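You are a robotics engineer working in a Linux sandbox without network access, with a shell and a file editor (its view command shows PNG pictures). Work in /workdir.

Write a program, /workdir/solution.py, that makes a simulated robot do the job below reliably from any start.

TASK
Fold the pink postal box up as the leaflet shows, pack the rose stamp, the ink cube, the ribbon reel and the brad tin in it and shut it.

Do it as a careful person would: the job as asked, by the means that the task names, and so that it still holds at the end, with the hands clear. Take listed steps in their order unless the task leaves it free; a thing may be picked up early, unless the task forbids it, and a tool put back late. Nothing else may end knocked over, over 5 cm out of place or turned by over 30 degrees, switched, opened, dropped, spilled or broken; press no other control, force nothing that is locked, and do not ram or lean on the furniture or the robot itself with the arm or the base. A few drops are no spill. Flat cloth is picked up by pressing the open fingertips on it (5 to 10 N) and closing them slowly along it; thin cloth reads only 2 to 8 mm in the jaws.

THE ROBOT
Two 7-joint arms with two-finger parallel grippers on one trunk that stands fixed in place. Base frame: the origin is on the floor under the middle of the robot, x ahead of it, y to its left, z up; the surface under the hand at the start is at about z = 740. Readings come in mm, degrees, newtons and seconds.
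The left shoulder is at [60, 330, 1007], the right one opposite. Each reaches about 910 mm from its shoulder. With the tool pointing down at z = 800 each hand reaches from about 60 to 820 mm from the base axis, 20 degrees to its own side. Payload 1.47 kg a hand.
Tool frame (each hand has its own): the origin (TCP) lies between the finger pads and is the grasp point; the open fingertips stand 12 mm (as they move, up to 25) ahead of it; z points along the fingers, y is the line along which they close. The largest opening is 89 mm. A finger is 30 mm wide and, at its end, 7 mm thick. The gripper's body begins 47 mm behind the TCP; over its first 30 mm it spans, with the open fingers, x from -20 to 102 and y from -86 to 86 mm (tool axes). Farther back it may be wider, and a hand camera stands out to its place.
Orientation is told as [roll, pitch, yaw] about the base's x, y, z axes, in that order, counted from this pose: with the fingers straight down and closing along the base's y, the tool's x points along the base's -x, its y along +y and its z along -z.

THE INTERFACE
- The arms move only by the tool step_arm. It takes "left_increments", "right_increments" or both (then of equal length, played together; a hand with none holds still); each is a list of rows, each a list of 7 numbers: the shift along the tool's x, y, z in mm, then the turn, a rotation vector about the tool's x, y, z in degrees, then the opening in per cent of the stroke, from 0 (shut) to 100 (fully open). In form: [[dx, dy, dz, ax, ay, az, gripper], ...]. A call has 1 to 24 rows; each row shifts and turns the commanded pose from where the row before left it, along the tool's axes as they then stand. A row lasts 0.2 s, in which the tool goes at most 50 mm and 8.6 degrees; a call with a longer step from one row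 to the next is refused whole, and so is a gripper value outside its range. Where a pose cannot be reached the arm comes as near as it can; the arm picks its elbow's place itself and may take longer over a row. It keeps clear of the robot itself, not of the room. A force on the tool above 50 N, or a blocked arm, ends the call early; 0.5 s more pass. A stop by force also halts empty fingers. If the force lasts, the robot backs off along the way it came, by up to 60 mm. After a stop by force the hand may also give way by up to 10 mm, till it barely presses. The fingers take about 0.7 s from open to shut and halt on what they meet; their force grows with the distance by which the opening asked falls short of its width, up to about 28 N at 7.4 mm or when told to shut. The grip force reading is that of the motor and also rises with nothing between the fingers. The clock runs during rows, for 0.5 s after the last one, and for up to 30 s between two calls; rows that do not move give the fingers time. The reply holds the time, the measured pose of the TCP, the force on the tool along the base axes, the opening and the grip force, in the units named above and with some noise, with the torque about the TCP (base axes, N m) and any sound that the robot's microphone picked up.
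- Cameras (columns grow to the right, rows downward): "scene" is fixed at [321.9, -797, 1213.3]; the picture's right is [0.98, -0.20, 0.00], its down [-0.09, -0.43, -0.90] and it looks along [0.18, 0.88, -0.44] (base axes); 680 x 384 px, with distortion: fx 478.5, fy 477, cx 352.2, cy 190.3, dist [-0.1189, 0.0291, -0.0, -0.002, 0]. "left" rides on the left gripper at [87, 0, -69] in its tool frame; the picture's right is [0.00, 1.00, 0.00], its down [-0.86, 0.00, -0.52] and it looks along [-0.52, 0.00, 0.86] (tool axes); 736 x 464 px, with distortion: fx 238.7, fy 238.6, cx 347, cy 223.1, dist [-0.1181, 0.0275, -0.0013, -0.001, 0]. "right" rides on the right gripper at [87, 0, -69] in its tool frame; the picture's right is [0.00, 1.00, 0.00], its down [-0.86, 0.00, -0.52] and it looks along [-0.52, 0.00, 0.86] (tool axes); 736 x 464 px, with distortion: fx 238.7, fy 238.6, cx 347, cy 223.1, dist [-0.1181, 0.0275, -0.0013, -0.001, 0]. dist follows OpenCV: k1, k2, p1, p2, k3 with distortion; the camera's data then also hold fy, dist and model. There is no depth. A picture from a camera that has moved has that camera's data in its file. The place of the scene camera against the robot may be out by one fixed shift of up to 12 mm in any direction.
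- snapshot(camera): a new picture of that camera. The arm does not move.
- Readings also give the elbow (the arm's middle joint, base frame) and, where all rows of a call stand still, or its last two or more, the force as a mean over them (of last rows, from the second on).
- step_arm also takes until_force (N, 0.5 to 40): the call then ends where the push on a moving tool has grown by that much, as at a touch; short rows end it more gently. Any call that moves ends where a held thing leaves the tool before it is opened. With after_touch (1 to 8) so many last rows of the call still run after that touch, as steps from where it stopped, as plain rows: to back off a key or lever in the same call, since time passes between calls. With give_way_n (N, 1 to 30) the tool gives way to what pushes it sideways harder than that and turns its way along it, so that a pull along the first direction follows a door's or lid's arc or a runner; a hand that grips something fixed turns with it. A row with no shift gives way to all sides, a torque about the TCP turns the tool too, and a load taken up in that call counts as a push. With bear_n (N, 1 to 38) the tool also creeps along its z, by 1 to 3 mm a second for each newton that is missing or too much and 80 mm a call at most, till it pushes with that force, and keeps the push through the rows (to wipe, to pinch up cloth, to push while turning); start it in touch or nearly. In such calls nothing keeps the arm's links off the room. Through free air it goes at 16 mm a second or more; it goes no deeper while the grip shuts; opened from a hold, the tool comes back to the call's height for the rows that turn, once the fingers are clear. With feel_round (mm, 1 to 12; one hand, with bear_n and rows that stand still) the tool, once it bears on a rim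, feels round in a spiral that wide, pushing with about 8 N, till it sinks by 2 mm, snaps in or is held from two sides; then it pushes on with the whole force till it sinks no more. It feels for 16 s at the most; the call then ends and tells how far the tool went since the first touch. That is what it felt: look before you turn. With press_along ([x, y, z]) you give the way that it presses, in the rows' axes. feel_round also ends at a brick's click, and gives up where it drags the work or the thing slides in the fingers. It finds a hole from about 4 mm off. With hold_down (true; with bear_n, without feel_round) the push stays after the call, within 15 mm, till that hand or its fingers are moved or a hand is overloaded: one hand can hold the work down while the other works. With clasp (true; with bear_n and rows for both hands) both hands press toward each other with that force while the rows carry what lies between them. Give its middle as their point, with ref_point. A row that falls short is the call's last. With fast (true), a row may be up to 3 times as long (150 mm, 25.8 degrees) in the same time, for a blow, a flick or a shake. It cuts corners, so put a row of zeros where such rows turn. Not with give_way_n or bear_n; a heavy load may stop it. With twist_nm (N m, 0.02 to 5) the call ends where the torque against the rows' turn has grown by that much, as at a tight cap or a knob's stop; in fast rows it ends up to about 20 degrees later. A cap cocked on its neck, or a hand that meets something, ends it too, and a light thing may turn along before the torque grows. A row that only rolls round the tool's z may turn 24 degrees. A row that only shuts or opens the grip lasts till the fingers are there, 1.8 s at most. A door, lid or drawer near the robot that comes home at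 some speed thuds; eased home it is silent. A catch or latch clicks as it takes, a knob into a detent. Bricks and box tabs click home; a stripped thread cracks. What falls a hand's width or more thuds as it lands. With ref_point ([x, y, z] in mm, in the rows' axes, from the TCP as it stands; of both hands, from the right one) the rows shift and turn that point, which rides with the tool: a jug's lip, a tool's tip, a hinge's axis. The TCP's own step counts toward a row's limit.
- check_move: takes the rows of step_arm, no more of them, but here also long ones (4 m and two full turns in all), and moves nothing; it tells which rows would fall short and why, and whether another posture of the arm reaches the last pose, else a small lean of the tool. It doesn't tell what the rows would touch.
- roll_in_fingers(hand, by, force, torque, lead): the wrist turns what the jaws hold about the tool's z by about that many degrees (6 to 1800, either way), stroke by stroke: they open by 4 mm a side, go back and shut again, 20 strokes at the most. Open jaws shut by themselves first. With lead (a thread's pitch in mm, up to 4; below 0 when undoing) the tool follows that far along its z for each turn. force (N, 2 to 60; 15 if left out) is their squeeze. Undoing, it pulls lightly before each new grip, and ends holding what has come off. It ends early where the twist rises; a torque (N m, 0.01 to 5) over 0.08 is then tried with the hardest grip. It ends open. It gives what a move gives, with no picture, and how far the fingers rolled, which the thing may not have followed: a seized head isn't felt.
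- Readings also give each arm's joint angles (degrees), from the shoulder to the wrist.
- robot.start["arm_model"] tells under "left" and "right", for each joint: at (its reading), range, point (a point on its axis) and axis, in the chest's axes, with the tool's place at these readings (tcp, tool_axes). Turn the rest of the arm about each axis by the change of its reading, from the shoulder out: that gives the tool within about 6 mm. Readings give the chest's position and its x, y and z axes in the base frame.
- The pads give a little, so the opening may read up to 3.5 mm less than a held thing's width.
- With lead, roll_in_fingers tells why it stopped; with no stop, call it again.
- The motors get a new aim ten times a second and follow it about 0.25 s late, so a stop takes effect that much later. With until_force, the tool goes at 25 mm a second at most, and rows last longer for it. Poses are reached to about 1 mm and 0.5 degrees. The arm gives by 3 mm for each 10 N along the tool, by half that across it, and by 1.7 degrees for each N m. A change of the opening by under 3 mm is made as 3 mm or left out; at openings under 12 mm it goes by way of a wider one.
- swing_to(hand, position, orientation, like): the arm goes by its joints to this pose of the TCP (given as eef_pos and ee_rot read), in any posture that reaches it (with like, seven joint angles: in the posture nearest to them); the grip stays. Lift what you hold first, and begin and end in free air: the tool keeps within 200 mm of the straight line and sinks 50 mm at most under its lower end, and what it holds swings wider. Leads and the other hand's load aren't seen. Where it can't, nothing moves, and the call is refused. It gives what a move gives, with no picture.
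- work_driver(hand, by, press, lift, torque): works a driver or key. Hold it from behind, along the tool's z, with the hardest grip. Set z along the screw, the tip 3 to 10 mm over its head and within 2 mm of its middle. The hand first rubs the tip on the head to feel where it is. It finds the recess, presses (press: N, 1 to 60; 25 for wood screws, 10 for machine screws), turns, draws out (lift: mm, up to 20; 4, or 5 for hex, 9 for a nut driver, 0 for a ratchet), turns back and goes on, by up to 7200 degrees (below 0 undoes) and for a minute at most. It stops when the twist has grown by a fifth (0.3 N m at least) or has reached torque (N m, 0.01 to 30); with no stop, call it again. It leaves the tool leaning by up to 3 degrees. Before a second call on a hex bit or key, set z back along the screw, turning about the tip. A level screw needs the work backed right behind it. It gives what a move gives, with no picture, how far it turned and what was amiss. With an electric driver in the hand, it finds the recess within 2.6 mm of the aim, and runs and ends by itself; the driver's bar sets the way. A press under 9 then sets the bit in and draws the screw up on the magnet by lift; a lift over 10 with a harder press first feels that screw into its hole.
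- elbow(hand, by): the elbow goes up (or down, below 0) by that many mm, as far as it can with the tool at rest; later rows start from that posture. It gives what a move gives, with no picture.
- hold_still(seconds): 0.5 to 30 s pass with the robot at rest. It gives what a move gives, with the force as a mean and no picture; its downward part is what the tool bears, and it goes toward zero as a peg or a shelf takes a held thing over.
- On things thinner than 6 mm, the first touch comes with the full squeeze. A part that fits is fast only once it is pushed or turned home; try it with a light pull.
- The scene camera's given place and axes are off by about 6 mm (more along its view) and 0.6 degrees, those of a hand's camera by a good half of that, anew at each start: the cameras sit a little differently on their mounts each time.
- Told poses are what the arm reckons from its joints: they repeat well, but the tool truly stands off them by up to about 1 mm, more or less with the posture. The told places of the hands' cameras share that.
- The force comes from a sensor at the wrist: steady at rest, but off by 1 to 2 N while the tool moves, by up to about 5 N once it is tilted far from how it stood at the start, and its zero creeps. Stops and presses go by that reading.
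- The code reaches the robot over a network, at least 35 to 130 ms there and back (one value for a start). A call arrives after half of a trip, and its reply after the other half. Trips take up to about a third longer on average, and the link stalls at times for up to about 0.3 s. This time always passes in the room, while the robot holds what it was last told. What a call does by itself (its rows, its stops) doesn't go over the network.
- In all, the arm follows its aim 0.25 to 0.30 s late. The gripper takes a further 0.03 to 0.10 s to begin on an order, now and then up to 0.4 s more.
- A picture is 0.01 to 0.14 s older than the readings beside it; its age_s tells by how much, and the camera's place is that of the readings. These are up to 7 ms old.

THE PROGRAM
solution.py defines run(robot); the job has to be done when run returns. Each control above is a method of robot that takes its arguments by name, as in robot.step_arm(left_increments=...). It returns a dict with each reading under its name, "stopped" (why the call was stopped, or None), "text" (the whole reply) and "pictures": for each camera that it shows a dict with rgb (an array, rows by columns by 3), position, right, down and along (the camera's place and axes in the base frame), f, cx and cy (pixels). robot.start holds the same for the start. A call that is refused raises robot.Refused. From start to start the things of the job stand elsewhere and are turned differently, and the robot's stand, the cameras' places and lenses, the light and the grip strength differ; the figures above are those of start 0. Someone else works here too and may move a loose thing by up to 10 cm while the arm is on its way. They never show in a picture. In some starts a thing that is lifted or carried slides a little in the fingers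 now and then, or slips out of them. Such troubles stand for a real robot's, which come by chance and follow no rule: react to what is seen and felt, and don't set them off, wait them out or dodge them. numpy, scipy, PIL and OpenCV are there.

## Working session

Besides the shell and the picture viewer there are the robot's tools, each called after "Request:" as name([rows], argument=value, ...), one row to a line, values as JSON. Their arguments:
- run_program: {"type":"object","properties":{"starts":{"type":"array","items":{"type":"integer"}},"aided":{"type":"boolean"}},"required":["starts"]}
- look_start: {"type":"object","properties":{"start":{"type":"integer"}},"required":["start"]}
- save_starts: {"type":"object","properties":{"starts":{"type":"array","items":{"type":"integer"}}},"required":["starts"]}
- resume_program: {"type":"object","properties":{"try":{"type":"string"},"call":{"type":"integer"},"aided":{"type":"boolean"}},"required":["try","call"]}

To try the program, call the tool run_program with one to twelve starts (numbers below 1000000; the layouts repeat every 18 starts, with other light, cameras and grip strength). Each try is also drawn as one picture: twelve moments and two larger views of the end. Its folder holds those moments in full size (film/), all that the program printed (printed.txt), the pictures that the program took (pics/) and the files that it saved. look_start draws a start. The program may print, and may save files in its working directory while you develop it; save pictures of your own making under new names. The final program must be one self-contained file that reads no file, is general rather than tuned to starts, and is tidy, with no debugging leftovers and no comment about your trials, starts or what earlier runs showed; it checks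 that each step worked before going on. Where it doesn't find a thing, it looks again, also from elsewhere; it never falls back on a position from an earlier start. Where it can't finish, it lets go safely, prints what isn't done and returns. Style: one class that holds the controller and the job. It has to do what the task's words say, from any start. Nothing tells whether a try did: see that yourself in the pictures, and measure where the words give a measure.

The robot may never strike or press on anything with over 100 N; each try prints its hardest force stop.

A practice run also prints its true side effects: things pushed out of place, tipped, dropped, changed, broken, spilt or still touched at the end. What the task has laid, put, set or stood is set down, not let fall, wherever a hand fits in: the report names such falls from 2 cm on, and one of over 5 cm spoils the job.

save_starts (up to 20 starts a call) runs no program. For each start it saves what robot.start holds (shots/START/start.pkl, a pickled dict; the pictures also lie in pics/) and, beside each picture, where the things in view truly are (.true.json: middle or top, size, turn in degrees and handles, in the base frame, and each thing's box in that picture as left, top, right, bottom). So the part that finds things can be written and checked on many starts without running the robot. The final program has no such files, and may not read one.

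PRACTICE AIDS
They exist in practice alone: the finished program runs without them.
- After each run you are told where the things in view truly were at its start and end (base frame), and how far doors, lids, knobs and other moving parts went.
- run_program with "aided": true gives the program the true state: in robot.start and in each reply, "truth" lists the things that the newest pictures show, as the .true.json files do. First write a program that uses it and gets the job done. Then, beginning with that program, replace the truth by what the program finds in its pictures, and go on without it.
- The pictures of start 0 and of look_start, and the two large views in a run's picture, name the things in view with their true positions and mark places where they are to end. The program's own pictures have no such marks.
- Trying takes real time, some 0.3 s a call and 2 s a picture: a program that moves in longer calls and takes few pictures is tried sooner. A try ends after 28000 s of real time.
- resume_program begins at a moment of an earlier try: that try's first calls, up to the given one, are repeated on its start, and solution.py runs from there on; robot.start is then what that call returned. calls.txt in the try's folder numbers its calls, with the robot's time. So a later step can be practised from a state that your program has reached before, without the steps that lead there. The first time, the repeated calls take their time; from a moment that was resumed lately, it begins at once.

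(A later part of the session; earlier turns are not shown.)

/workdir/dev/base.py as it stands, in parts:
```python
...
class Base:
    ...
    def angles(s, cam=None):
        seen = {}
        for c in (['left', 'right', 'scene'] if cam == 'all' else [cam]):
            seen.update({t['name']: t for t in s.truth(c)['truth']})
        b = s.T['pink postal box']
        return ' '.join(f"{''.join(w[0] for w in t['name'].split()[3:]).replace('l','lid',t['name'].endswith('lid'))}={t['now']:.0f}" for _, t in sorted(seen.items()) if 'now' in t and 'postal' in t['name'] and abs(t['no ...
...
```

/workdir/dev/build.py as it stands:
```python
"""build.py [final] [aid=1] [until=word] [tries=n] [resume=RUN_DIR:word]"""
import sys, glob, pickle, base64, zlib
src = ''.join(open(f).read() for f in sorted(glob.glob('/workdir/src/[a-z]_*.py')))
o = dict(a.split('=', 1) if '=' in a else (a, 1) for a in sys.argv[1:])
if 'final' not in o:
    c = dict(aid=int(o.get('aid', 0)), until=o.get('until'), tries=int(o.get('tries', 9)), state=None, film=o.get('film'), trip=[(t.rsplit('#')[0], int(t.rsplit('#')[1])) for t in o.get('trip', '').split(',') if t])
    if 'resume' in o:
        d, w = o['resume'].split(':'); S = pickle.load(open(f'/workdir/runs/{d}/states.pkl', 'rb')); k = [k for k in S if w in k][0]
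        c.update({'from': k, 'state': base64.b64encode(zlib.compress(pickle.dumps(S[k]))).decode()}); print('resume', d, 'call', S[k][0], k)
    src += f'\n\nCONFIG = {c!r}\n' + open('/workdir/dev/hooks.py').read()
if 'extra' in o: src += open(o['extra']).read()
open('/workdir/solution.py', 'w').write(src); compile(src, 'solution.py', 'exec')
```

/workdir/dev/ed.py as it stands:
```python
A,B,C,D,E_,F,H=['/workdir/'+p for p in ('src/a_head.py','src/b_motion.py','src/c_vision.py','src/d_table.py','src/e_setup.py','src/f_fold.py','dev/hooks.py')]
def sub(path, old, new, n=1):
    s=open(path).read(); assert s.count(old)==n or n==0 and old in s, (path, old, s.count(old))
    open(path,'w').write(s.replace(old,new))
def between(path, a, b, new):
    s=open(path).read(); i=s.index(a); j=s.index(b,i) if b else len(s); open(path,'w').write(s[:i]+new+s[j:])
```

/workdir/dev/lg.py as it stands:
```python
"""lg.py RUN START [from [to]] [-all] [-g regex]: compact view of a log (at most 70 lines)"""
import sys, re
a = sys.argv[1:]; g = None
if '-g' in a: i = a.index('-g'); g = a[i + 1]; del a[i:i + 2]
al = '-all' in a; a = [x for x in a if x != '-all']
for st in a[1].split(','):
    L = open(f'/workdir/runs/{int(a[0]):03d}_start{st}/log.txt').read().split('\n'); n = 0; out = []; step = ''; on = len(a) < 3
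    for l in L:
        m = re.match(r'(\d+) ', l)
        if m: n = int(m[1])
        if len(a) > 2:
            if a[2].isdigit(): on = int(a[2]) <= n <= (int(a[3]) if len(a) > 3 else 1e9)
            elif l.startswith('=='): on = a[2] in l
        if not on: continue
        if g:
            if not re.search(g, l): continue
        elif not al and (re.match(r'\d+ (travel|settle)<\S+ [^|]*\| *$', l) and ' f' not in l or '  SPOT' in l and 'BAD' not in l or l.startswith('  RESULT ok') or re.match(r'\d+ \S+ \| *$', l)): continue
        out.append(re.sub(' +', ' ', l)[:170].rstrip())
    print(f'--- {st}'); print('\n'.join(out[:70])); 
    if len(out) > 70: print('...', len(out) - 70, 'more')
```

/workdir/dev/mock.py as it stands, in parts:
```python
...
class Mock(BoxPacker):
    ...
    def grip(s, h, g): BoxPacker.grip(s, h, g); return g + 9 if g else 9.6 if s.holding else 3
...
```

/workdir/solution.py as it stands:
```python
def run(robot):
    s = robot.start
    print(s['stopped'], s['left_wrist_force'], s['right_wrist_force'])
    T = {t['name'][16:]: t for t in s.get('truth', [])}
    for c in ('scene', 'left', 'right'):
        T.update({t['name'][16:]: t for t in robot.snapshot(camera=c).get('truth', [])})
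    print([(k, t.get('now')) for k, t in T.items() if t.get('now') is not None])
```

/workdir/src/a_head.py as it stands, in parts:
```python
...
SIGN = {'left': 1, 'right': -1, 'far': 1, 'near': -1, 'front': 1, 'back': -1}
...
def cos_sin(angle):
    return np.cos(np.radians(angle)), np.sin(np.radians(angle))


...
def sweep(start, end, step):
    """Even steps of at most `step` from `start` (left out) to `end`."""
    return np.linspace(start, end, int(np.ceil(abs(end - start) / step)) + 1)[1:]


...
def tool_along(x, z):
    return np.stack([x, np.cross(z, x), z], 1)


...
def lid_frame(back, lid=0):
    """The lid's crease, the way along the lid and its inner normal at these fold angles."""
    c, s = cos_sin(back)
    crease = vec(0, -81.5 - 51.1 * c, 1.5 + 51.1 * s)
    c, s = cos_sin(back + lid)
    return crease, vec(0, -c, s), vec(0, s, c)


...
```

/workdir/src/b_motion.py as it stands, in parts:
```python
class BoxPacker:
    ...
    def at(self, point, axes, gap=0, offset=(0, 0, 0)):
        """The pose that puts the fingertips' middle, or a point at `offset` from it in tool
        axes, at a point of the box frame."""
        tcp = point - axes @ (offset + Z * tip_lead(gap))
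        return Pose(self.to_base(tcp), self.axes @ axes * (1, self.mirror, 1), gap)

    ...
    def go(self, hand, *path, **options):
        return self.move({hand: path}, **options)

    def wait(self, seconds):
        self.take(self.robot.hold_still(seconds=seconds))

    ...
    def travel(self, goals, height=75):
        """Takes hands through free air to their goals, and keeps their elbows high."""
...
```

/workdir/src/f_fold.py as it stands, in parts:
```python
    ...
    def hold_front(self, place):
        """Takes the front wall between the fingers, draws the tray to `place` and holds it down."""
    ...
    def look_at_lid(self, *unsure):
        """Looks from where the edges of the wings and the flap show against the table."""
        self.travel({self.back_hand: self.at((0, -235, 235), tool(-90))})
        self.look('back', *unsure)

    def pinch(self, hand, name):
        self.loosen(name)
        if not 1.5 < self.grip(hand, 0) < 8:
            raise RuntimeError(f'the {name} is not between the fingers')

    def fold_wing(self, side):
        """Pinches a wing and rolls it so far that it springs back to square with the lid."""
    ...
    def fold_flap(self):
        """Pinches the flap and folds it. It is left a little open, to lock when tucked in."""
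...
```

Request:
resume_program(try="077_start105", call=418, aided=true)

```text
start 105: the program ran to its end; ended at 679 s after 3 calls; force stops 0; side effects: kit box front is still touched; kit box lid is still touched; picture: runs/083_start105/film.png
truly, at the start (base frame, mm): pink postal box middle [400.0, 9.0, 741.0], turned -178.0 degrees; rose stamp middle [636.0, -146.0, 750.0], turned -5.0 degrees; pink postal box inside top [400.0, 8.0, 743.0], turned -178.0 degrees; ink cube middle [584.0, 6.0, 750.0], turned 98.0 degrees; ribbon reel middle [597.0, -264.0, 750.0], turned 55.0 degrees; brad tin middle [643.0, -401.0, 750.0], turned -150.0 degrees; pink postal box left side middle [507.0, 14.0, 741.0], turned to -0.0 degrees (shut 90.0, open 0.0); pink postal box left front ear middle [503.0, 121.0, 741.0], turned to -0.0 degrees (shut 90.0, open 0.0); pink postal box front wall middle [396.0, 116.0, 741.0], turned to -0.0 degrees (shut 90.0, open 0.0); pink postal box wall top middle [394.0, 145.0, 741.0], turned to -0.0 degrees (shut 90.0, open 0.0); pink postal box lid flap middle [414.0, -297.0, 741.0], turned to 0.0 degrees (shut 90.0, open 0.0); pink postal box inner wall middle [393.0, 174.0, 741.0], turned to -0.0 degrees (shut 90.0, open 0.0); pink postal box left back ear middle [512.0, -93.0, 741.0], turned to 0.0 degrees (shut 90.0, open 0.0); pink postal box back wall middle [405.0, -98.0, 741.0], turned to -0.0 degrees (shut 90.0, open 0.0); pink postal box lid middle [409.0, -200.0, 741.0], turned to 0.0 degrees (shut 90.0, open 0.0); pink postal box right side middle [293.0, 5.0, 741.0], turned to -0.0 degrees (shut 90.0, open 0.0)
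truly, at the end (base frame, mm): pink postal box middle [414.0, 4.0, 741.0], turned 174.0 degrees; rose stamp middle [378.0, -28.0, 753.0], turned 24.0 degrees; ink cube middle [447.0, -37.0, 753.0], turned 54.0 degrees; pink postal box wall top middle [422.0, 82.0, 793.0], turned to 89.6 degrees (shut 90.0, open 0.0); pink postal box front wall middle [422.0, 85.0, 767.0], turned to 90.1 degrees (shut 90.0, open 0.0); pink postal box inner wall middle [421.0, 78.0, 767.0], turned to 89.6 degrees (shut 90.0, open 0.0); pink postal box lid middle [411.0, -27.0, 851.0], turned to 39.7 degrees (shut 90.0, open 0.0); pink postal box back wall middle [406.0, -77.0, 767.0], turned to 90.5 degrees (shut 90.0, open 0.0); pink postal box left back ear middle [459.0, -79.0, 766.0], turned to 90.1 degrees (shut 90.0, open 0.0); pink postal box right back ear middle [354.0, -68.0, 766.0], turned to 90.1 degrees (shut 90.0, open 0.0); pink postal box left lid wing middle [490.0, -18.0, 841.0], turned to 88.3 degrees (shut 90.0, open 0.0); pink postal box right lid wing middle [336.0, -3.0, 841.0], turned to 90.0 degrees (shut 90.0, open 0.0); pink postal box left side middle [495.0, -4.0, 767.0], turned to 91.4 degrees (shut 90.0, open 0.0); pink postal box right side middle [334.0, 12.0, 767.0], turned to 91.4 degrees (shut 90.0, open 0.0); pink postal box lid flap middle [418.0, 42.0, 904.0], turned to 64.6 degrees (shut 90.0, open 0.0); feed table middle [454.0, 380.0, 765.0], turned -90.0 degrees
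truly, parts that move: pink postal box left side turns from 90 (shut) to 0 (open) degrees: -0 at the start, -0 to 159.9 on the way, 91.4 at the end; pink postal box left front ear turns from 90 (shut) to 0 (open) degrees: -0 at the start, -75.1 to 157.6 on the way, 89.7 at the end; pink postal box front wall turns from 90 (shut) to 0 (open) degrees: -0 at the start, -0.2 to 90.6 on the way, 90.1 at the end; pink postal box wall top turns from 90 (shut) to 0 (open) degrees: -0 at the start, -0 to 94.9 on the way, 89.6 at the end; pink postal box lid flap turns from 90 (shut) to 0 (open) degrees: 0 at the start, -47.8 to 113.6 on the way, 64.6 at the end; pink postal box inner wall turns from 90 (shut) to 0 (open) degrees: -0 at the start, -0 to 138.1 on the way, 89.6 at the end; pink postal box left back ear turns from 90 (shut) to 0 (open) degrees: 0 at the start, -75 to 154.3 on the way, 90.1 at the end; pink postal box back wall turns from 90 (shut) to 0 (open) degrees: -0 at the start, -1.8 to 90.5 on the way, 90.5 at the end
stopped in row 7 (right hand): the force on the tool changed by as much as was asked; the commanded pose now lies on the row's line, as far along as the tool got [1.5, 3.4, -1.9] [-1.8, -2.6, 1.4]
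[('wall top', 89.6), ('front wall', 90.1), ('inner wall', 89.6), ('lid', 39.7), ('back wall', 90.5), ('left front ear', 89.7), ('right front ear', 89.7), ('left back ear', 90.1), ('right back ear', 90.1), ('left lid wing', 88.3), ('right lid wing', 90.0), ('left side', 91.4), ('right side', 91.4), ('lid flap', 64.6)]
```

```bash
cd /workdir
cd dev; python3 - <<'E'
from ed import *
between(F, '    def fold_wing(self, side):', '    def fold_flap(self):', '''    def fold_wing(self, side):
        """Pinches a wing and rolls it so far that it springs back to just past square with the
        lid, or it would land on the side wall. A wing that stands already is taken nearer to
        its edge, where the inner finger lets it go farther."""
        def on_wing(angle, gap, distance=120):
            c, s = cos_sin(angle)
            out = X * SIGN[side] * c + inward * s
            point = crease + X * SIGN[side] * 77 + along * distance + out * radius
            return self.at(point, tool_along(out * SIGN[side], -along), gap)

        hand, name, (x, y, yaw) = self.back_hand, f'{side} wing', self.tray_place
        if side == 'near':
            x, yaw = min(x + 30, 450), 10 * self.mirror
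        self.hold_front((x, y, yaw))
        crease, along, inward = lid_frame(self.angles['back'], self.angles['lid'])
        start = self.angles[name]
        radius, most, enough = (43, 154, 92) if start < 60 else (47, 158, 90)
        self.travel({hand: on_wing(start, 50, 230)})
        self.go(hand, on_wing(start, 50), step=30)
        self.pinch(hand, name)
        self.go(hand, *(on_wing(angle, 0) for angle in sweep(start, most, 8)))
        self.wait(6)
        self.go(hand, *(on_wing(angle, 0) for angle in sweep(most, 100, 8)))
        self.grip(hand, 36)
        self.go(hand, on_wing(100, 36, 235))
        self.angles.update({name: 90, 'flap': -20})
        self.look_at_lid(name, 'flap')
        return enough < self.angles[name] < 100

''')
E
cd ..; python3 dev/build.py "trip=wait<click_home#1"
```

```text
(no output)
```

Request:
run_program(starts=[2,3,6,9,38], aided=true)

```text
start 2: the program ran to its end; ended at 725 s after 434 calls; force stops 0; side effects: none; picture: runs/084_start2/film.png
truly, at the start (base frame, mm): pink postal box middle [513.0, 88.0, 741.0], turned 131.0 degrees; rose stamp middle [665.0, -80.0, 750.0], turned -15.0 degrees; pink postal box inside top [511.0, 87.0, 743.0], turned 131.0 degrees; ink cube middle [741.0, -27.0, 750.0], turned 69.0 degrees; ribbon reel middle [673.0, -290.0, 750.0], turned 68.0 degrees; brad tin middle [750.0, -93.0, 750.0], turned -173.0 degrees; pink postal box left lid wing middle [416.0, -124.0, 741.0], turned to 0.0 degrees (shut 90.0, open 0.0); pink postal box right side middle [442.0, 169.0, 741.0], turned to 0.0 degrees (shut 90.0, open 0.0); pink postal box left back ear middle [502.0, -62.0, 741.0], turned to 0.0 degrees (shut 90.0, open 0.0); pink postal box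 right back ear middle [362.0, 99.0, 741.0], turned to 0.0 degrees (shut 90.0, open 0.0); pink postal box lid flap middle [281.0, -113.0, 741.0], turned to -0.0 degrees (shut 90.0, open 0.0); pink postal box lid middle [355.0, -49.0, 741.0], turned to -0.0 degrees (shut 90.0, open 0.0); pink postal box right front ear middle [523.0, 240.0, 741.0], turned to -0.0 degrees (shut 90.0, open 0.0); pink postal box back wall middle [432.0, 18.0, 741.0], turned to -0.0 degrees (shut 90.0, open 0.0); pink postal box front wall middle [593.0, 159.0, 741.0], turned to -0.0 degrees (shut 90.0, open 0.0); pink postal box wall top middle [615.0, 178.0, 741.0], turned to 0.0 degrees (shut 90.0, open 0.0)
truly, at the end (base frame, mm): pink postal box middle [438.0, 8.0, 741.0], turned 178.0 degrees; pink postal box wall top middle [440.0, 86.0, 793.0], turned to 88.9 degrees (shut 90.0, open 0.0); pink postal box front wall middle [440.0, 89.0, 767.0], turned to 89.4 degrees (shut 90.0, open 0.0); pink postal box lid flap middle [440.0, 78.0, 772.0], turned to 87.2 degrees (shut 90.0, open 0.0); pink postal box back wall middle [435.0, -75.0, 767.0], turned to 87.5 degrees (shut 90.0, open 0.0); pink postal box inner wall middle [440.0, 82.0, 767.0], turned to 90.3 degrees (shut 90.0, open 0.0); pink postal box lid middle [438.0, 0.0, 792.0], turned to 92.4 degrees (shut 90.0, open 0.0); pink postal box left lid wing middle [514.0, 1.0, 773.0], turned to 92.5 degrees (shut 90.0, open 0.0); pink postal box left side middle [519.0, 5.0, 767.0], turned to 91.3 degrees (shut 90.0, open 0.0); pink postal box right lid wing middle [362.0, 6.0, 773.0], turned to 92.6 degrees (shut 90.0, open 0.0); pink postal box right side middle [357.0, 10.0, 767.0], turned to 91.3 degrees (shut 90.0,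 open 0.0); feed table middle [554.0, 430.0, 765.0], turned -90.0 degrees; crank middle [449.0, 465.0, 750.0], turned 0.0 degrees; bridge plate middle [654.0, 460.0, 755.0], turned -90.0 degrees; feed table middle [554.0, 560.0, 765.0], turned -90.0 degrees
truly, parts that move: pink postal box left lid wing turns from 90 (shut) to 0 (open) degrees: 0 at the start, 0 to 155.8 on the way, 92.5 at the end; pink postal box right side turns from 90 (shut) to 0 (open) degrees: 0 at the start, 0 to 158.1 on the way, 91.3 at the end; pink postal box left back ear turns from 90 (shut) to 0 (open) degrees: 0 at the start, -74.5 to 155.3 on the way, 89.5 at the end; pink postal box right back ear turns from 90 (shut) to 0 (open) degrees: 0 at the start, -69.4 to 156 on the way, 89.5 at the end; pink postal box lid flap turns from 90 (shut) to 0 (open) degrees: -0 at the start, -48.7 to 113.3 on the way, 87.2 at the end; pink postal box lid turns from 90 (shut) to 0 (open) degrees: -0 at the start, -4.1 to 92.4 on the way, 92.4 at the end; pink postal box right front ear turns from 90 (shut) to 0 (open) degrees: -0 at the start, -69.4 to 158.5 on the way, 89.6 at the end; pink postal box back wall turns from 90 (shut) to 0 (open) degrees: -0 at the start, -1.4 to 90.5 on the way, 87.5 at the end
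roll the front wall in [153-224] ['!test trip', 'ok']
fold the far wing [247-277] ['no', 'ok']
fold the near wing [277-310] ['no', 'ok']
The box is folded, packed and shut.
end 434 calls 724 s fw89 wt89 iw90 bw88 lid92 fl87 N91 Nw93 Nbe90 Nfe90 F91 Fw92 Fbe90 Ffe90

start 3: the program ran to its end; ended at 899 s after 514 calls; force stops 0; side effects: none; picture: runs/084_start3/film.png
truly, at the start (base frame, mm): pink postal box middle [470.0, -68.0, 741.0], turned 4.0 degrees; rose stamp middle [642.0, 53.0, 750.0], turned -157.0 degrees; pink postal box inside top [470.0, -66.0, 743.0], turned 4.0 degrees; ink cube middle [654.0, -149.0, 750.0], turned 173.0 degrees; ribbon reel middle [643.0, -89.0, 750.0], turned 174.0 degrees; brad tin middle [644.0, -270.0, 750.0], turned -132.0 degrees; pink postal box right lid wing middle [551.0, 151.0, 741.0], turned to 0.0 degrees (shut 90.0, open 0.0); pink postal box right back ear middle [569.0, 47.0, 741.0], turned to 0.0 degrees (shut 90.0, open 0.0); pink postal box back wall middle [462.0, 39.0, 741.0], turned to -0.0 degrees (shut 90.0, open 0.0); pink postal box lid middle [455.0, 141.0, 741.0], turned to 0.0 degrees (shut 90.0, open 0.0); pink postal box inner wall middle [483.0, -232.0, 741.0], turned to 0.0 degrees (shut 90.0, open 0.0); pink postal box right side middle [577.0, -60.0, 741.0], turned to -0.0 degrees (shut 90.0, open 0.0); pink postal box lid flap middle [447.0, 238.0, 741.0], turned to 0.0 degrees (shut 90.0, open 0.0); pink postal box wall top middle [481.0, -204.0, 741.0], turned to -0.0 degrees (shut 90.0, open 0.0); pink postal box left lid wing middle [358.0, 137.0, 741.0], turned to 0.0 degrees (shut 90.0, open 0.0); pink postal box left front ear middle [372.0, -183.0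, 741.0], turned to -0.0 degrees (shut 90.0, open 0.0)
truly, at the end (base frame, mm): pink postal box middle [401.0, -55.0, 741.0], turned 5.0 degrees; pink postal box wall top middle [408.0, -133.0, 793.0], turned to 89.1 degrees (shut 90.0, open 0.0); pink postal box front wall middle [408.0, -136.0, 767.0], turned to 89.4 degrees (shut 90.0, open 0.0); pink postal box back wall middle [395.0, 28.0, 767.0], turned to 87.5 degrees (shut 90.0, open 0.0); pink postal box lid flap middle [407.0, -125.0, 771.0], turned to 87.1 degrees (shut 90.0, open 0.0); pink postal box inner wall middle [407.0, -129.0, 767.0], turned to 90.1 degrees (shut 90.0, open 0.0); pink postal box lid middle [401.0, -47.0, 792.0], turned to 92.6 degrees (shut 90.0, open 0.0); pink postal box right lid wing middle [477.0, -45.0, 773.0], turned to 92.3 degrees (shut 90.0, open 0.0); pink postal box right side middle [482.0, -48.0, 767.0], turned to 91.2 degrees (shut 90.0, open 0.0); pink postal box left lid wing middle [325.0, -57.0, 773.0], turned to 91.0 degrees (shut 90.0, open 0.0); pink postal box left side middle [321.0, -61.0, 767.0], turned to 91.2 degrees (shut 90.0, open 0.0); feed table middle [454.0, 430.0, 765.0], turned -90.0 degrees; crank middle [349.0, 465.0, 750.0], turned 0.0 degrees; postal box leaflet middle [798.0, -23.0, 873.0], turned -92.0 degrees; bridge plate middle [554.0, 460.0, 755.0], turned -90.0 degrees
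truly, parts that move: pink postal box right lid wing turns from 90 (shut) to 0 (open) degrees: 0 at the start, 0 to 156.1 on the way, 92.3 at the end; pink postal box right back ear turns from 90 (shut) to 0 (open) degrees: 0 at the start, -75 to 155.4 on the way, 89.5 at the end; pink postal box back wall turns from 90 (shut) to 0 (open) degrees: -0 at the start, -1.4 to 90.5 on the way, 87.5 at the end; pink postal box lid turns from 90 (shut) to 0 (open) degrees: 0 at the start, -3.5 to 92.6 on the way, 92.6 at the end; pink postal box inner wall turns from 90 (shut) to 0 (open) degrees: 0 at the start, 0 to 138.8 on the way, 90.1 at the end; pink postal box right side turns from 90 (shut) to 0 (open) degrees: -0 at the start, -0 to 159.9 on the way, 91.2 at the end; pink postal box lid flap turns from 90 (shut) to 0 (open) degrees: 0 at the start, -49.5 to 113.5 on the way, 87.1 at the end; pink postal box wall top turns from 90 (shut) to 0 (open) degrees: -0 at the start, -0 to 94.5 on the way, 89.1 at the end
roll the front wall in [172-236] ['!test trip', 'ok']
fold the far wing [259-289] ['no', 'ok']
fold the near wing [289-322] ['no', 'ok']
pack the ink cube [360-448] ['!something is in the way of the right hand', '!something is in the way of the right hand', '!something is in the way of the right hand', 'ok']
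The box is folded, packed and shut.
end 514 calls 899 s fw89 wt89 iw90 bw88 lid93 fl87 N91 Nw91 Nbe90 Nfe90 F91 Fw92 Fbe90 Ffe90

start 6: the program ran to its end; ended at 787 s after 486 calls; force stops 0; side effects: none; picture: runs/084_start6/film.png
truly, at the start (base frame, mm): pink postal box middle [559.0, 60.0, 741.0], turned 167.0 degrees; rose stamp middle [716.0, 297.0, 750.0], turned 18.0 degrees; pink postal box inside top [558.0, 59.0, 743.0], turned 167.0 degrees; ink cube middle [723.0, -28.0, 750.0], turned 26.0 degrees; ribbon reel middle [717.0, -172.0, 750.0], turned 57.0 degrees; brad tin middle [700.0, -253.0, 750.0], turned 4.0 degrees; pink postal box right front ear middle [479.0, 190.0, 741.0], turned to -0.0 degrees (shut 90.0, open 0.0); pink postal box right lid wing middle [415.0, -124.0, 741.0], turned to 0.0 degrees (shut 90.0, open 0.0); pink postal box right side middle [454.0, 85.0, 741.0], turned to -0.0 degrees (shut 90.0, open 0.0); pink postal box lid flap middle [488.0, -238.0, 741.0], turned to 0.0 degrees (shut 90.0, open 0.0); pink postal box lid middle [510.0, -143.0, 741.0], turned to 0.0 degrees (shut 90.0, open 0.0); pink postal box front wall middle [583.0, 165.0, 741.0], turned to -0.0 degrees (shut 90.0, open 0.0); pink postal box wall top middle [590.0, 193.0, 741.0], turned to -0.0 degrees (shut 90.0, open 0.0); pink postal box right back ear middle [430.0, -19.0, 741.0], turned to 0.0 degrees (shut 90.0, open 0.0); pink postal box inner wall middle [597.0, 221.0, 741.0], turned to -0.0 degrees (shut 90.0, open 0.0); pink postal box back wall middle [534.0, -44.0, 741.0], turned to -0.0 degrees (shut 90.0, open 0.0)
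truly, at the end (base frame, mm): pink postal box middle [439.0, 14.0, 741.0], turned 178.0 degrees; pink postal box wall top middle [442.0, 93.0, 793.0], turned to 89.5 degrees (shut 90.0, open 0.0); pink postal box lid flap middle [441.0, 84.0, 772.0], turned to 87.4 degrees (shut 90.0, open 0.0); pink postal box front wall middle [442.0, 96.0, 767.0], turned to 89.4 degrees (shut 90.0, open 0.0); pink postal box back wall middle [435.0, -68.0, 767.0], turned to 87.5 degrees (shut 90.0, open 0.0); pink postal box inner wall middle [442.0, 89.0, 767.0], turned to 89.7 degrees (shut 90.0, open 0.0); pink postal box lid middle [438.0, 7.0, 793.0], turned to 92.2 degrees (shut 90.0, open 0.0); pink postal box left lid wing middle [515.0, 7.0, 773.0], turned to 92.3 degrees (shut 90.0, open 0.0); pink postal box left side middle [519.0, 11.0, 767.0], turned to 91.3 degrees (shut 90.0, open 0.0); pink postal box right lid wing middle [362.0, 14.0, 773.0], turned to 92.0 degrees (shut 90.0, open 0.0); pink postal box right side middle [358.0, 17.0, 767.0], turned to 91.3 degrees (shut 90.0, open 0.0); feed table middle [554.0, 430.0, 765.0], turned -90.0 degrees; crank middle [449.0, 465.0, 750.0], turned 0.0 degrees; bridge plate middle [654.0, 460.0, 755.0], turned -90.0 degrees; feed table middle [554.0, 560.0, 765.0], turned -90.0 degrees
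truly, parts that move: pink postal box right front ear turns from 90 (shut) to 0 (open) degrees: -0 at the start, -69.8 to 157.7 on the way, 89.6 at the end; pink postal box right lid wing turns from 90 (shut) to 0 (open) degrees: 0 at the start, -0.2 to 155.5 on the way, 92 at the end; pink postal box right side turns from 90 (shut) to 0 (open) degrees: -0 at the start, -0 to 158.2 on the way, 91.3 at the end; pink postal box lid flap turns from 90 (shut) to 0 (open) degrees: 0 at the start, -49.3 to 113.9 on the way, 87.4 at the end; pink postal box lid turns from 90 (shut) to 0 (open) degrees: 0 at the start, -3.3 to 92.2 on the way, 92.2 at the end; pink postal box front wall turns from 90 (shut) to 0 (open) degrees: -0 at the start, -0.2 to 90.6 on the way, 89.4 at the end; pink postal box wall top turns from 90 (shut) to 0 (open) degrees: -0 at the start, -0 to 94.5 on the way, 89.5 at the end; pink postal box right back ear turns from 90 (shut) to 0 (open) degrees: 0 at the start, -69.7 to 157.1 on the way, 89.5 at the end
roll the front wall in [154-275] ['!test trip', 'ok']
fold the far wing [298-328] ['no', 'ok']
fold the near wing [328-361] ['no', 'ok']
The box is folded, packed and shut.
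end 486 calls 787 s fw89 wt90 iw90 bw88 lid92 fl87 N91 Nw92 Nbe90 Nfe90 F91 Fw92 Fbe90 Ffe90

start 9: the program ran to its end; ended at 754 s after 469 calls; force stops 0; side effects: none; picture: runs/084_start9/film.png
truly, at the start (base frame, mm): pink postal box middle [536.0, -225.0, 741.0], turned 162.0 degrees; rose stamp middle [497.0, 16.0, 750.0], turned -9.0 degrees; pink postal box inside top [535.0, -227.0, 743.0], turned 162.0 degrees; ink cube middle [700.0, 32.0, 750.0], turned 23.0 degrees; ribbon reel middle [712.0, -56.0, 750.0], turned 144.0 degrees; brad tin middle [767.0, -320.0, 750.0], turned 82.0 degrees; pink postal box right back ear middle [401.0, -295.0, 741.0], turned to 0.0 degrees (shut 90.0, open 0.0); pink postal box right side middle [433.0, -193.0, 741.0], turned to -0.0 degrees (shut 90.0, open 0.0); pink postal box right front ear middle [466.0, -90.0, 741.0], turned to -0.0 degrees (shut 90.0, open 0.0); pink postal box back wall middle [503.0, -328.0, 741.0], turned to -0.0 degrees (shut 90.0, open 0.0); pink postal box right lid wing middle [379.0, -398.0, 741.0], turned to 0.0 degrees (shut 90.0, open 0.0); pink postal box lid middle [472.0, -425.0, 741.0], turned to -0.0 degrees (shut 90.0, open 0.0); pink postal box inner wall middle [586.0, -69.0, 741.0], turned to -0.0 degrees (shut 90.0, open 0.0); pink postal box front wall middle [568.0, -123.0, 741.0], turned to -0.0 degrees (shut 90.0, open 0.0); pink postal box wall top middle [577.0, -96.0, 741.0], turned to -0.0 degrees (shut 90.0, open 0.0); pink postal box left back ear middle [605.0, -360.0, 741.0], turned to 0.0 degrees (shut 90.0, open 0.0)
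truly, at the end (base frame, mm): pink postal box middle [434.0, 9.0, 741.0], turned 179.0 degrees; pink postal box wall top middle [436.0, 88.0, 793.0], turned to 88.9 degrees (shut 90.0, open 0.0); pink postal box lid flap middle [436.0, 80.0, 773.0], turned to 87.7 degrees (shut 90.0, open 0.0); pink postal box front wall middle [436.0, 91.0, 767.0], turned to 89.4 degrees (shut 90.0, open 0.0); pink postal box inner wall middle [436.0, 84.0, 767.0], turned to 90.3 degrees (shut 90.0, open 0.0); pink postal box back wall middle [432.0, -73.0, 767.0], turned to 87.5 degrees (shut 90.0, open 0.0); pink postal box lid middle [434.0, 2.0, 793.0], turned to 91.9 degrees (shut 90.0, open 0.0); pink postal box left lid wing middle [510.0, 4.0, 774.0], turned to 92.0 degrees (shut 90.0, open 0.0); pink postal box left side middle [515.0, 7.0, 767.0], turned to 91.3 degrees (shut 90.0, open 0.0); pink postal box right lid wing middle [358.0, 8.0, 774.0], turned to 92.3 degrees (shut 90.0, open 0.0); pink postal box right side middle [353.0, 11.0, 767.0], turned to 91.3 degrees (shut 90.0, open 0.0); feed table middle [554.0, 380.0, 765.0], turned -90.0 degrees; crank middle [449.0, 415.0, 750.0], turned 0.0 degrees; bridge plate middle [654.0, 410.0, 755.0], turned -90.0 degrees; feed table middle [554.0, 510.0, 765.0], turned -90.0 degrees; thumb nut middle [439.0, 550.0, 747.0], turned -90.0 degrees
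truly, parts that move: pink postal box right back ear turns from 90 (shut) to 0 (open) degrees: 0 at the start, -70.6 to 158.1 on the way, 89.5 at the end; pink postal box right side turns from 90 (shut) to 0 (open) degrees: -0 at the start, -0 to 158.5 on the way, 91.3 at the end; pink postal box right front ear turns from 90 (shut) to 0 (open) degrees: -0 at the start, -70.7 to 157.5 on the way, 89.6 at the end; pink postal box back wall turns from 90 (shut) to 0 (open) degrees: -0 at the start, -1.9 to 90.5 on the way, 87.5 at the end; pink postal box right lid wing turns from 90 (shut) to 0 (open) degrees: 0 at the start, 0 to 156 on the way, 92.3 at the end; pink postal box lid turns from 90 (shut) to 0 (open) degrees: -0 at the start, -4.2 to 91.9 on the way, 91.9 at the end; pink postal box inner wall turns from 90 (shut) to 0 (open) degrees: -0 at the start, -0 to 138.4 on the way, 90.3 at the end; pink postal box front wall turns from 90 (shut) to 0 (open) degrees: -0 at the start, -0.2 to 90.6 on the way, 89.4 at the end
draw the blank within reach [52-102] ['!stopped in row 1 (left hand): the held thing left the tool; the comman', 'ok']
roll the front wall in [180-262] ['!test trip', 'ok']
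fold the far wing [285-315] ['no', 'ok']
fold the near wing [315-348] ['no', 'ok']
The box is folded, packed and shut.
end 469 calls 754 s fw89 wt89 iw90 bw88 lid92 fl88 N91 Nw92 Nbe90 Nfe90 F91 Fw92 Fbe90 Ffe90

start 38: the program ran to its end; ended at 747 s after 434 calls; force stops 0; side effects: none; picture: runs/084_start38/film.png
truly, at the start (base frame, mm): pink postal box middle [513.0, 88.0, 741.0], turned 131.0 degrees; rose stamp middle [665.0, -80.0, 750.0], turned -15.0 degrees; pink postal box inside top [511.0, 87.0, 743.0], turned 131.0 degrees; ink cube middle [741.0, -27.0, 750.0], turned 69.0 degrees; ribbon reel middle [673.0, -290.0, 750.0], turned 68.0 degrees; brad tin middle [750.0, -93.0, 750.0], turned -173.0 degrees; pink postal box right side middle [442.0, 169.0, 741.0], turned to 0.0 degrees (shut 90.0, open 0.0); pink postal box right back ear middle [362.0, 99.0, 741.0], turned to 0.0 degrees (shut 90.0, open 0.0); pink postal box back wall middle [432.0, 18.0, 741.0], turned to -0.0 degrees (shut 90.0, open 0.0); pink postal box left lid wing middle [416.0, -124.0, 741.0], turned to 0.0 degrees (shut 90.0, open 0.0); pink postal box right front ear middle [523.0, 240.0, 741.0], turned to -0.0 degrees (shut 90.0, open 0.0); pink postal box front wall middle [593.0, 159.0, 741.0], turned to -0.0 degrees (shut 90.0, open 0.0); pink postal box wall top middle [615.0, 178.0, 741.0], turned to 0.0 degrees (shut 90.0, open 0.0); pink postal box left side middle [583.0, 8.0, 741.0], turned to -0.0 degrees (shut 90.0, open 0.0); pink postal box right lid wing middle [289.0, 22.0, 741.0], turned to 0.0 degrees (shut 90.0, open 0.0); pink postal box left back ear middle [502.0, -62.0, 741.0], turned to 0.0 degrees (shut 90.0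, open 0.0)
truly, at the end (base frame, mm): pink postal box middle [435.0, 16.0, 741.0], turned 177.0 degrees; pink postal box wall top middle [439.0, 95.0, 793.0], turned to 89.2 degrees (shut 90.0, open 0.0); pink postal box front wall middle [439.0, 98.0, 767.0], turned to 89.4 degrees (shut 90.0, open 0.0); pink postal box lid flap middle [438.0, 86.0, 771.0], turned to 87.0 degrees (shut 90.0, open 0.0); pink postal box inner wall middle [439.0, 91.0, 767.0], turned to 90.0 degrees (shut 90.0, open 0.0); pink postal box back wall middle [432.0, -66.0, 767.0], turned to 87.5 degrees (shut 90.0, open 0.0); pink postal box lid middle [435.0, 9.0, 792.0], turned to 92.7 degrees (shut 90.0, open 0.0); pink postal box left lid wing middle [512.0, 9.0, 773.0], turned to 91.6 degrees (shut 90.0, open 0.0); pink postal box left side middle [516.0, 13.0, 767.0], turned to 91.3 degrees (shut 90.0, open 0.0); pink postal box right lid wing middle [359.0, 16.0, 773.0], turned to 92.3 degrees (shut 90.0, open 0.0); pink postal box right side middle [355.0, 20.0, 767.0], turned to 91.2 degrees (shut 90.0, open 0.0); feed table middle [554.0, 430.0, 765.0], turned -90.0 degrees; crank middle [449.0, 465.0, 750.0], turned 0.0 degrees; bridge plate middle [654.0, 460.0, 755.0], turned -90.0 degrees; feed table middle [554.0, 560.0, 765.0], turned -90.0 degrees
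truly, parts that move: pink postal box right side turns from 90 (shut) to 0 (open) degrees: 0 at the start, 0 to 158.1 on the way, 91.2 at the end; pink postal box right back ear turns from 90 (shut) to 0 (open) degrees: 0 at the start, -69.3 to 157.9 on the way, 89.5 at the end; pink postal box back wall turns from 90 (shut) to 0 (open) degrees: -0 at the start, -1.4 to 90.5 on the way, 87.5 at the end; pink postal box left lid wing turns from 90 (shut) to 0 (open) degrees: 0 at the start, -0.1 to 155 on the way, 91.6 at the end; pink postal box right front ear turns from 90 (shut) to 0 (open) degrees: -0 at the start, -69.3 to 158.4 on the way, 89.6 at the end; pink postal box front wall turns from 90 (shut) to 0 (open) degrees: -0 at the start, -0.2 to 90.6 on the way, 89.4 at the end; pink postal box wall top turns from 90 (shut) to 0 (open) degrees: 0 at the start, 0 to 95 on the way, 89.2 at the end; pink postal box left side turns from 90 (shut) to 0 (open) degrees: -0 at the start, -0 to 159.7 on the way, 91.3 at the end
roll the front wall in [153-220] ['!test trip', 'ok']
fold the far wing [243-273] ['no', 'ok']
fold the near wing [273-306] ['no', 'ok']
The box is folded, packed and shut.
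end 434 calls 747 s fw89 wt89 iw90 bw88 lid93 fl87 N91 Nw92 Nbe90 Nfe90 F91 Fw92 Fbe90 Ffe90
```

```bash
cd /workdir; python3 dev/lg.py 084 3 360 436 | grep -v -E "UNWIND|unwind|park|view_from" | cut -c1-170; python3 dev/lg.py 084 3 | grep -E "SPOT|PLACE" | head -24 | cut -c1-150
```

```text
--- 3
366 carry:937 F243.9,127.8,34.5 g56 |
367 lower<carry:938 F243.7,127.5,14.2 g56 | STOP touch
 SNAG something is in the way of the right hand
 BACKOFF
369 withdraw<back_off:1427 K20.2,-443.8,355.7 |
371 grip<back_off:1426 F242.0,127.7,23.1 g88 |
372 withdraw<back_off:1427 F240.8,128.1,112.9 g88 |
 LOOK 382 cover 0.73 cpu 7.7 err [-1.1 -1.6 0. ] bw28 lid-1(-1) Fw92(-1) fl65(+0) Nw93(+1)
389 carry:937 F241.3,128.1,32.0 g55 |
390 lower<carry:938 F242.6,127.2,10.8 g55 | STOP touch
 SNAG something is in the way of the right hand
 BACKOFF
392 withdraw<back_off:1427 K18.3,-443.6,354.0 |
393 back_off:1424 F241.2,128.9,10.8 g55 |
394 grip<back_off:1426 F241.2,128.9,20.4 g89 |
395 withdraw<back_off:1427 F240.9,128.4,110.6 g89 |
 LOOK 405 cover 0.73 cpu 7.9 err [-0.9 -1.5 0.1] bw28 lid-1(-0) Fw92(-1) fl65(+0) Nw92(+1)
412 carry:937 F242.3,128.5,32.7 g55 |
413 lower<carry:938 F242.2,128.6,11.8 g55 | STOP touch
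 SNAG something is in the way of the right hand
 BACKOFF
415 withdraw<back_off:1427 K19.4,-444.1,355.9 |
417 grip<back_off:1426 F242.2,128.7,21.3 g89 |
418 withdraw<back_off:1427 F242.3,128.7,110.9 g89 |
 LOOK 428 cover 0.73 cpu 7.1 err [-0.9 -1.5 0.1] bw28 lid-1(-0) Fw92(-1) fl65(+0) Nw92(+0)
436 carry:937 F241.7,129.6,32.2 g55 |
 PLACE [405. -40. 4.] edge 252.0 from [472.3 -69. 5.2]
```

```bash
cd /workdir; python3 dev/lg.py 084 6 176 256 | cut -c1-150
```

```text
--- 6
176 roll_over:1207 F30.7,72.4,62.0 f-0,-1,3 g52 | wt15 iw82
177 roll_over:1207 F30.7,70.6,51.3 f1,-0,3 g44 | iw98
178 roll_over:1207 F30.5,70.2,40.4 f0,-0,3 g31 | fw87 wt13 iw119
179 roll_over:1207 F30.6,72.9,33.7 g21 K-1.3,-40.3,5.8 f-1,-1,4 | fw90 iw137 Nfe90 STOP in row 2 (left hand): the held thing left the tool; the comman
180 roll_over:1207 K-1.0,-40.6,4.5 f-3,-2,37 | wt12
181 roll_over:1207 F30.5,73.0,33.8 f1,-1,3 g21 |
182 roll_over:1210 F30.7,74.0,32.9 f-4,1,11 g18 | wt17
183 withdraw<let_go:1043 K-1.2,-98.0,83.7 | wt19
184 click_home:1225 F30.7,74.2,31.8 f-2,0,9 g18 K-56.9,76.9,60.3 | wt21
186 click_home:1228 F30.8,74.2,31.3 f-3,2,10 g18 K-57.4,76.6,58.9 f1,-0,8 | wt22 iw135
187 click_home:1230 F31.1,75.2,30.0 f-3,2,11 g16 K-57.4,76.2,58.2 f1,-1,18 | wt29 iw133
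188 click_home:1231 F31.1,77.2,28.1 f-2,1,10 g12.8/12 K-57.6,75.0,57.2 f1,-2,26 | wt43 iw128
189 press_rim:1220 F29.6,78.1,22.5 g13.1/1 K-57.4,73.7,55.9 | wt61 iw112 STOP in row 2 (left hand): the held thing left the tool; the commanded pose i
190 press_rim:1220 K-57.4,73.1,54.2 f0,-1,32 | wt70 iw105
191 click_home:1235 F29.7,78.7,22.5 f0,1,2 g12.5/11 |
192 press_rim:1220 K-57.4,73.0,54.0 f-1,-0,40 |
193 click_home:1235 F29.7,78.6,22.4 f-3,2,11 g12.5/11 |
194 press_rim:1220 K-57.4,72.9,54.1 f1,3,40 |
195 click_home:1235 F29.9,78.7,21.2 f-5,3,15 g12.5/12 |
196 click_home:1230 F29.8,76.2,24.1 g15 K-57.4,73.2,54.5 f1,-3,15 |
197 click_home:1231 F29.8,76.6,24.1 f-2,0,3 g12.5/5 K-57.4,73.3,54.3 f-0,-4,24 | @440,3,-2,1 z743
198 press_rim:1220 K-57.6,72.6,54.1 f1,0,33 |
199 click_home:1235 F29.9,76.2,24.0 f-3,0,6 g12.2/4 |
200 press_rim:1220 K-57.7,72.5,54.1 f1,1,39 |
201 click_home:1235 F30.6,76.1,21.1 f-2,0,8 g12.5/6 |
202 press_rim:1220 F30.6,76.2,20.9 f-1,-1,6 g12.5/5 K-57.6,72.5,54.0 f1,0,42 |
203 click_home:1235 F30.9,76.2,18.7 f-0,-0,8 g12.5/5 |
204 click_home:1230 F29.5,76.3,24.2 f-0,1,-1 g15 K-58.1,73.1,54.5 f-0,-4,16 | iw106
205 click_home:1231 F29.7,77.5,24.2 f-1,0,3 g11.2/12 K-58.0,72.8,54.3 f-1,-4,24 | iw108
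206 press_rim:1220 K-57.9,72.1,54.2 f1,-1,34 |
207 click_home:1235 F29.7,77.5,24.1 f-2,0,5 g10.9/11 |
208 press_rim:1220 K-57.9,72.0,54.1 f1,0,39 |
209 click_home:1235 F29.8,77.4,23.9 f-6,2,14 g10.9/11 |
210 press_rim:1220 K-57.8,72.0,54.0 f-0,0,42 |
211 click_home:1235 F30.4,77.2,22.1 f-5,2,14 g10.9/10 |
212 click_home:1230 F30.1,76.3,23.5 g14 K-57.9,72.7,54.4 f1,-3,14 |
213 click_home:1231 F30.1,77.5,23.6 f0,0,2 g11.2/3 K-57.8,73.1,54.1 f-0,-4,24 |
214 press_rim:1220 F30.2,77.0,23.5 f1,-1,3 g11.2/3 K-57.8,72.0,54.0 f-0,-1,34 |
216 press_rim:1220 K-57.8,72.0,53.8 f1,-1,39 |
217 click_home:1235 F29.9,77.0,19.5 f1,-0,4 g11.2/3 |
218 press_rim:1220 K-57.9,72.0,53.9 f-0,1,41 |
219 click_home:1235 F30.2,76.8,16.6 f0,-1,4 g11.2/3 |
220 click_home:1230 F29.7,76.2,23.6 g14 K-58.2,73.1,54.3 f1,-3,14 |
221 click_home:1231 F29.7,77.7,23.9 f-2,-0,4 g10.9/6 K-58.1,73.0,54.0 f0,-4,24 |
222 press_rim:1220 K-58.1,72.0,54.0 f-0,-1,34 |
223 click_home:1235 F29.8,77.5,23.8 f-3,-0,6 g10.9/6 |
224 press_rim:1220 K-58.1,71.9,53.9 f1,0,39 |
225 click_home:1235 F30.4,77.0,21.6 f-2,0,8 g10.9/6 |
226 press_rim:1220 F30.5,77.1,21.3 f-1,-1,7 g10.9/6 K-58.0,71.9,53.9 f-0,-0,41 |
227 click_home:1235 F31.2,77.3,18.9 f-2,-0,9 g10.9/6 K-57.9,71.8,53.8 f-1,-1,43 |
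228 click_home:1230 F30.2,76.2,24.0 g14 K-58.0,73.3,54.1 f-0,-3,14 | bw-2
229 click_home:1231 F29.7,77.4,22.1 g11.5/0 K-58.0,73.2,53.8 f-1,-4,24 |
230 press_rim:1220 K-57.9,72.5,53.6 f0,-1,34 |
232 press_rim:1220 K-57.9,72.0,53.7 f0,-0,40 | bw-0
233 click_home:1235 F29.9,77.2,17.7 g11.5/1 |
234 press_rim:1220 K-57.9,72.0,53.6 f1,1,40 |
235 click_home:1235 F29.6,76.9,13.9 g11.5/1 |
236 click_home:1230 F29.7,76.2,24.1 g15 K-58.0,73.0,54.1 f0,-3,14 | bw-2
237 click_home:1231 F30.0,77.4,24.0 f-2,0,4 g11.2/10 K-58.0,72.8,53.8 f-0,-5,24 |
238 press_rim:1220 K-58.1,72.0,53.7 f1,-0,32 | bw-0
239 click_home:1235 F30.0,77.1,24.0 f-2,0,6 g10.9/10 |
240 press_rim:1220 K-58.1,72.0,53.6 f1,0,39 |
241 click_home:1235 F30.4,77.1,22.8 f-4,1,12 g10.9/9 |
242 press_rim:1220 K-58.0,72.0,53.5 f-0,1,43 |
243 click_home:1235 F30.8,77.0,20.4 f-2,1,13 g10.9/9 |
244 click_home:1230 F30.1,76.4,24.1 f0,1,0 g14 K-58.0,73.3,54.0 f-0,-4,14 | bw-2
245 click_home:1231 F30.0,77.5,23.8 f-0,1,3 g11.5/3 K-57.9,73.0,53.6 f-1,-4,24 |
246 press_rim:1220 F29.5,78.3,22.5 g10.9/4 K-58.4,71.1,54.1 f-1,-2,2 | iw110 STOP in row 2 (left hand): the held thing left the tool; the commanded po
247 press_rim:1220 K-58.3,72.3,53.0 f-0,-5,34 |
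248 click_home:1235 F29.5,78.5,22.3 f-1,3,2 g11.2/4 | iw108
... 8 more
```

```bash
cd /workdir; python3 dev/lg.py 084 6 248 262 | cut -c1-150; grep -n -E "SPOT" runs/084_start3/log.txt | sed -n '1,60p' | grep -E "cube|reel" | cut -c1-130; ls runs/084_start3/pics | awk -F_ '$1>=360 && $1<=440' | grep png | tr '\n' ' '; cat dev/pv.py
```

```text
--- 6
248 click_home:1235 F29.5,78.5,22.3 f-1,3,2 g11.2/4 | iw108
249 press_rim:1220 F29.6,78.0,22.0 f-2,3,4 g10.2/3 K-58.2,69.5,50.4 f2,0,35 | wt94 iw86 bw-0 click, click
250 click_home:1235 F30.6,77.9,19.2 f-0,3,3 g10.2/2 K-58.2,69.7,50.4 f1,-1,36 |
251 click_home:1241 F30.1,76.9,20.1 g18 |
 SNAG test trip
 BACKOFF
253 back_off:1424 K-57.4,70.8,51.1 f-1,-1,3 |
254 withdraw<back_off:1427 K-59.8,38.0,133.4 |
256 grip<back_off:1426 F33.9,76.4,32.2 g89 |
257 withdraw<back_off:1427 F57.8,76.7,118.6 g89 |
258 park:398 F-63.4,396.5,264.4 |
259 park:398 K-59.0,-402.5,264.4 |
16:  SPOT 19 ink cube [ 652. -147.   81.] [654.0, -149.0, 750.0] 173.0 tilt 0 
17:  SPOT 19 ribbon reel [643. -87.   0.] [643.0, -89.0, 750.0] 174.0 tilt 0 
20:  SPOT 19 ink cube [ 655. -150.   81.] [654.0, -149.0, 750.0] 173.0 tilt 0 
21:  SPOT 19 ribbon reel [643. -90.   0.] [643.0, -89.0, 750.0] 174.0 tilt 0 
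65:  SPOT 60 ribbon reel [658.  -61.5   0. ] [659.0, -63.0, 750.0] 180.0 tilt 0 
68:  SPOT 63 ribbon reel [658.  -64.5   0. ] [659.0, -63.0, 750.0] 180.0 tilt 0 
94:  SPOT 92 ink cube [ 655. -150.   81.] [654.0, -149.0, 750.0] 173.0 tilt 0 
95:  SPOT 92 ribbon reel [637. 123.   0.] [636.0, 124.0, 750.0] 155.0 tilt 0 
240:  SPOT 230 ink cube [ 655. -150.   81.] [654.0, -149.0, 750.0] 173.0 tilt 0 
241:  SPOT 230 ribbon reel [637. 123.   0.] [636.0, 124.0, 750.0] 155.0 tilt 0 
383:  SPOT 363 ink cube [ 653.5 -150.    81. ] [654.0, -149.0, 750.0] 173.0 tilt 0 
401:  SPOT 382 ink cube [ 655. -150.   81.] [654.0, -149.0, 750.0] 173.0 tilt 0 
402:  SPOT 382 ribbon reel [637. 123.   0.] [636.0, 124.0, 750.0] 155.0 tilt 0 
408:  SPOT 386 ink cube [ 653.5 -150.    85.5] [654.0, -149.0, 750.0] 173.0 tilt 0 
426:  SPOT 405 ink cube [ 655. -150.   81.] [654.0, -149.0, 750.0] 173.0 tilt 0 
427:  SPOT 405 ribbon reel [637. 123.   0.] [636.0, 124.0, 750.0] 155.0 tilt 0 
433:  SPOT 409 ink cube [ 653.5 -150.    85.5] [654.0, -149.0, 750.0] 173.0 tilt 0 
451:  SPOT 428 ink cube [ 655. -150.   81.] [654.0, -149.0, 750.0] 173.0 tilt 0 
452:  SPOT 428 ribbon reel [637. 123.   0.] [636.0, 124.0, 750.0] 155.0 tilt 0 
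460:  SPOT 433 ink cube [ 653.5 -150.    81. ] [654.0, -149.0, 750.0] 173.0 tilt 0 
476:  SPOT 448 ink cube [430.6  -3.5  36. ] [432.0, -3.0, 753.0] -145.0 tilt 0 
482:  SPOT 452 ribbon reel [635.5 123.    0. ] [636.0, 124.0, 750.0] 155.0 tilt 0 
500:  SPOT 469 ink cube [430.6  -3.5  36. ] [432.0, -3.0, 753.0] -145.0 tilt 0 
501:  SPOT 469 ribbon reel [369.1 -75.5   0. ] [369.0, -75.0, 753.0] 100.0 tilt 0 
526:  SPOT 490 ink cube [430.6  -3.5  36. ] [432.0, -3.0, 753.0] -145.0 tilt 0 
527:  SPOT 490 ribbon reel [367.6 -74.    0. ] [369.0, -75.0, 753.0] 100.0 tilt 0 
367_left.png 368_right.png 383_left.png 384_right.png 392_right.png 408_right.png 411_right.png 425_left.png 426_right.png 430_left.png 431_right.png 435_right.png """pv.py out.png RUN:START:CALL[:x0,y0,x1,y1] ... : montage of the program's pictures by call number"""
import sys, glob, cv2, numpy as np
def files(d):
    ns = [int(l.split()[0]) for l in open(d + '/calls.txt') if 'snapshot' in l]
    fs = [f for f in sorted(glob.glob(d + '/pics/*.png'), key=lambda f: int(f.split('/')[-1].split('_')[0])) if not f.split('/')[-1].startswith('000')]
    return dict(zip(ns[-len(fs):], fs))
if __name__ == '__main__':
    ims = []
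    for a in sys.argv[2:]:
        p = a.split(':'); im = cv2.imread(files(f'/workdir/runs/{int(p[0]):03d}_start{p[1]}')[int(p[2])])
        if len(p) > 3: x0, y0, x1, y1 = map(int, p[3].split(',')); im = im[y0:y1, x0:x1]
        im = cv2.resize(im, (600, 380), interpolation=cv2.INTER_CUBIC); cv2.putText(im, ':'.join(p[:3]), (5, 18), 0, .6, (0, 255, 255), 1); ims.append(im)
    if len(ims) > 1:
        ims += [ims[0] * 0] * (len(ims) % 2); ims = [np.vstack([np.hstack(ims[i:i + 2]) for i in range(0, len(ims), 2)])]
    cv2.imwrite(sys.argv[1], ims[0])
```

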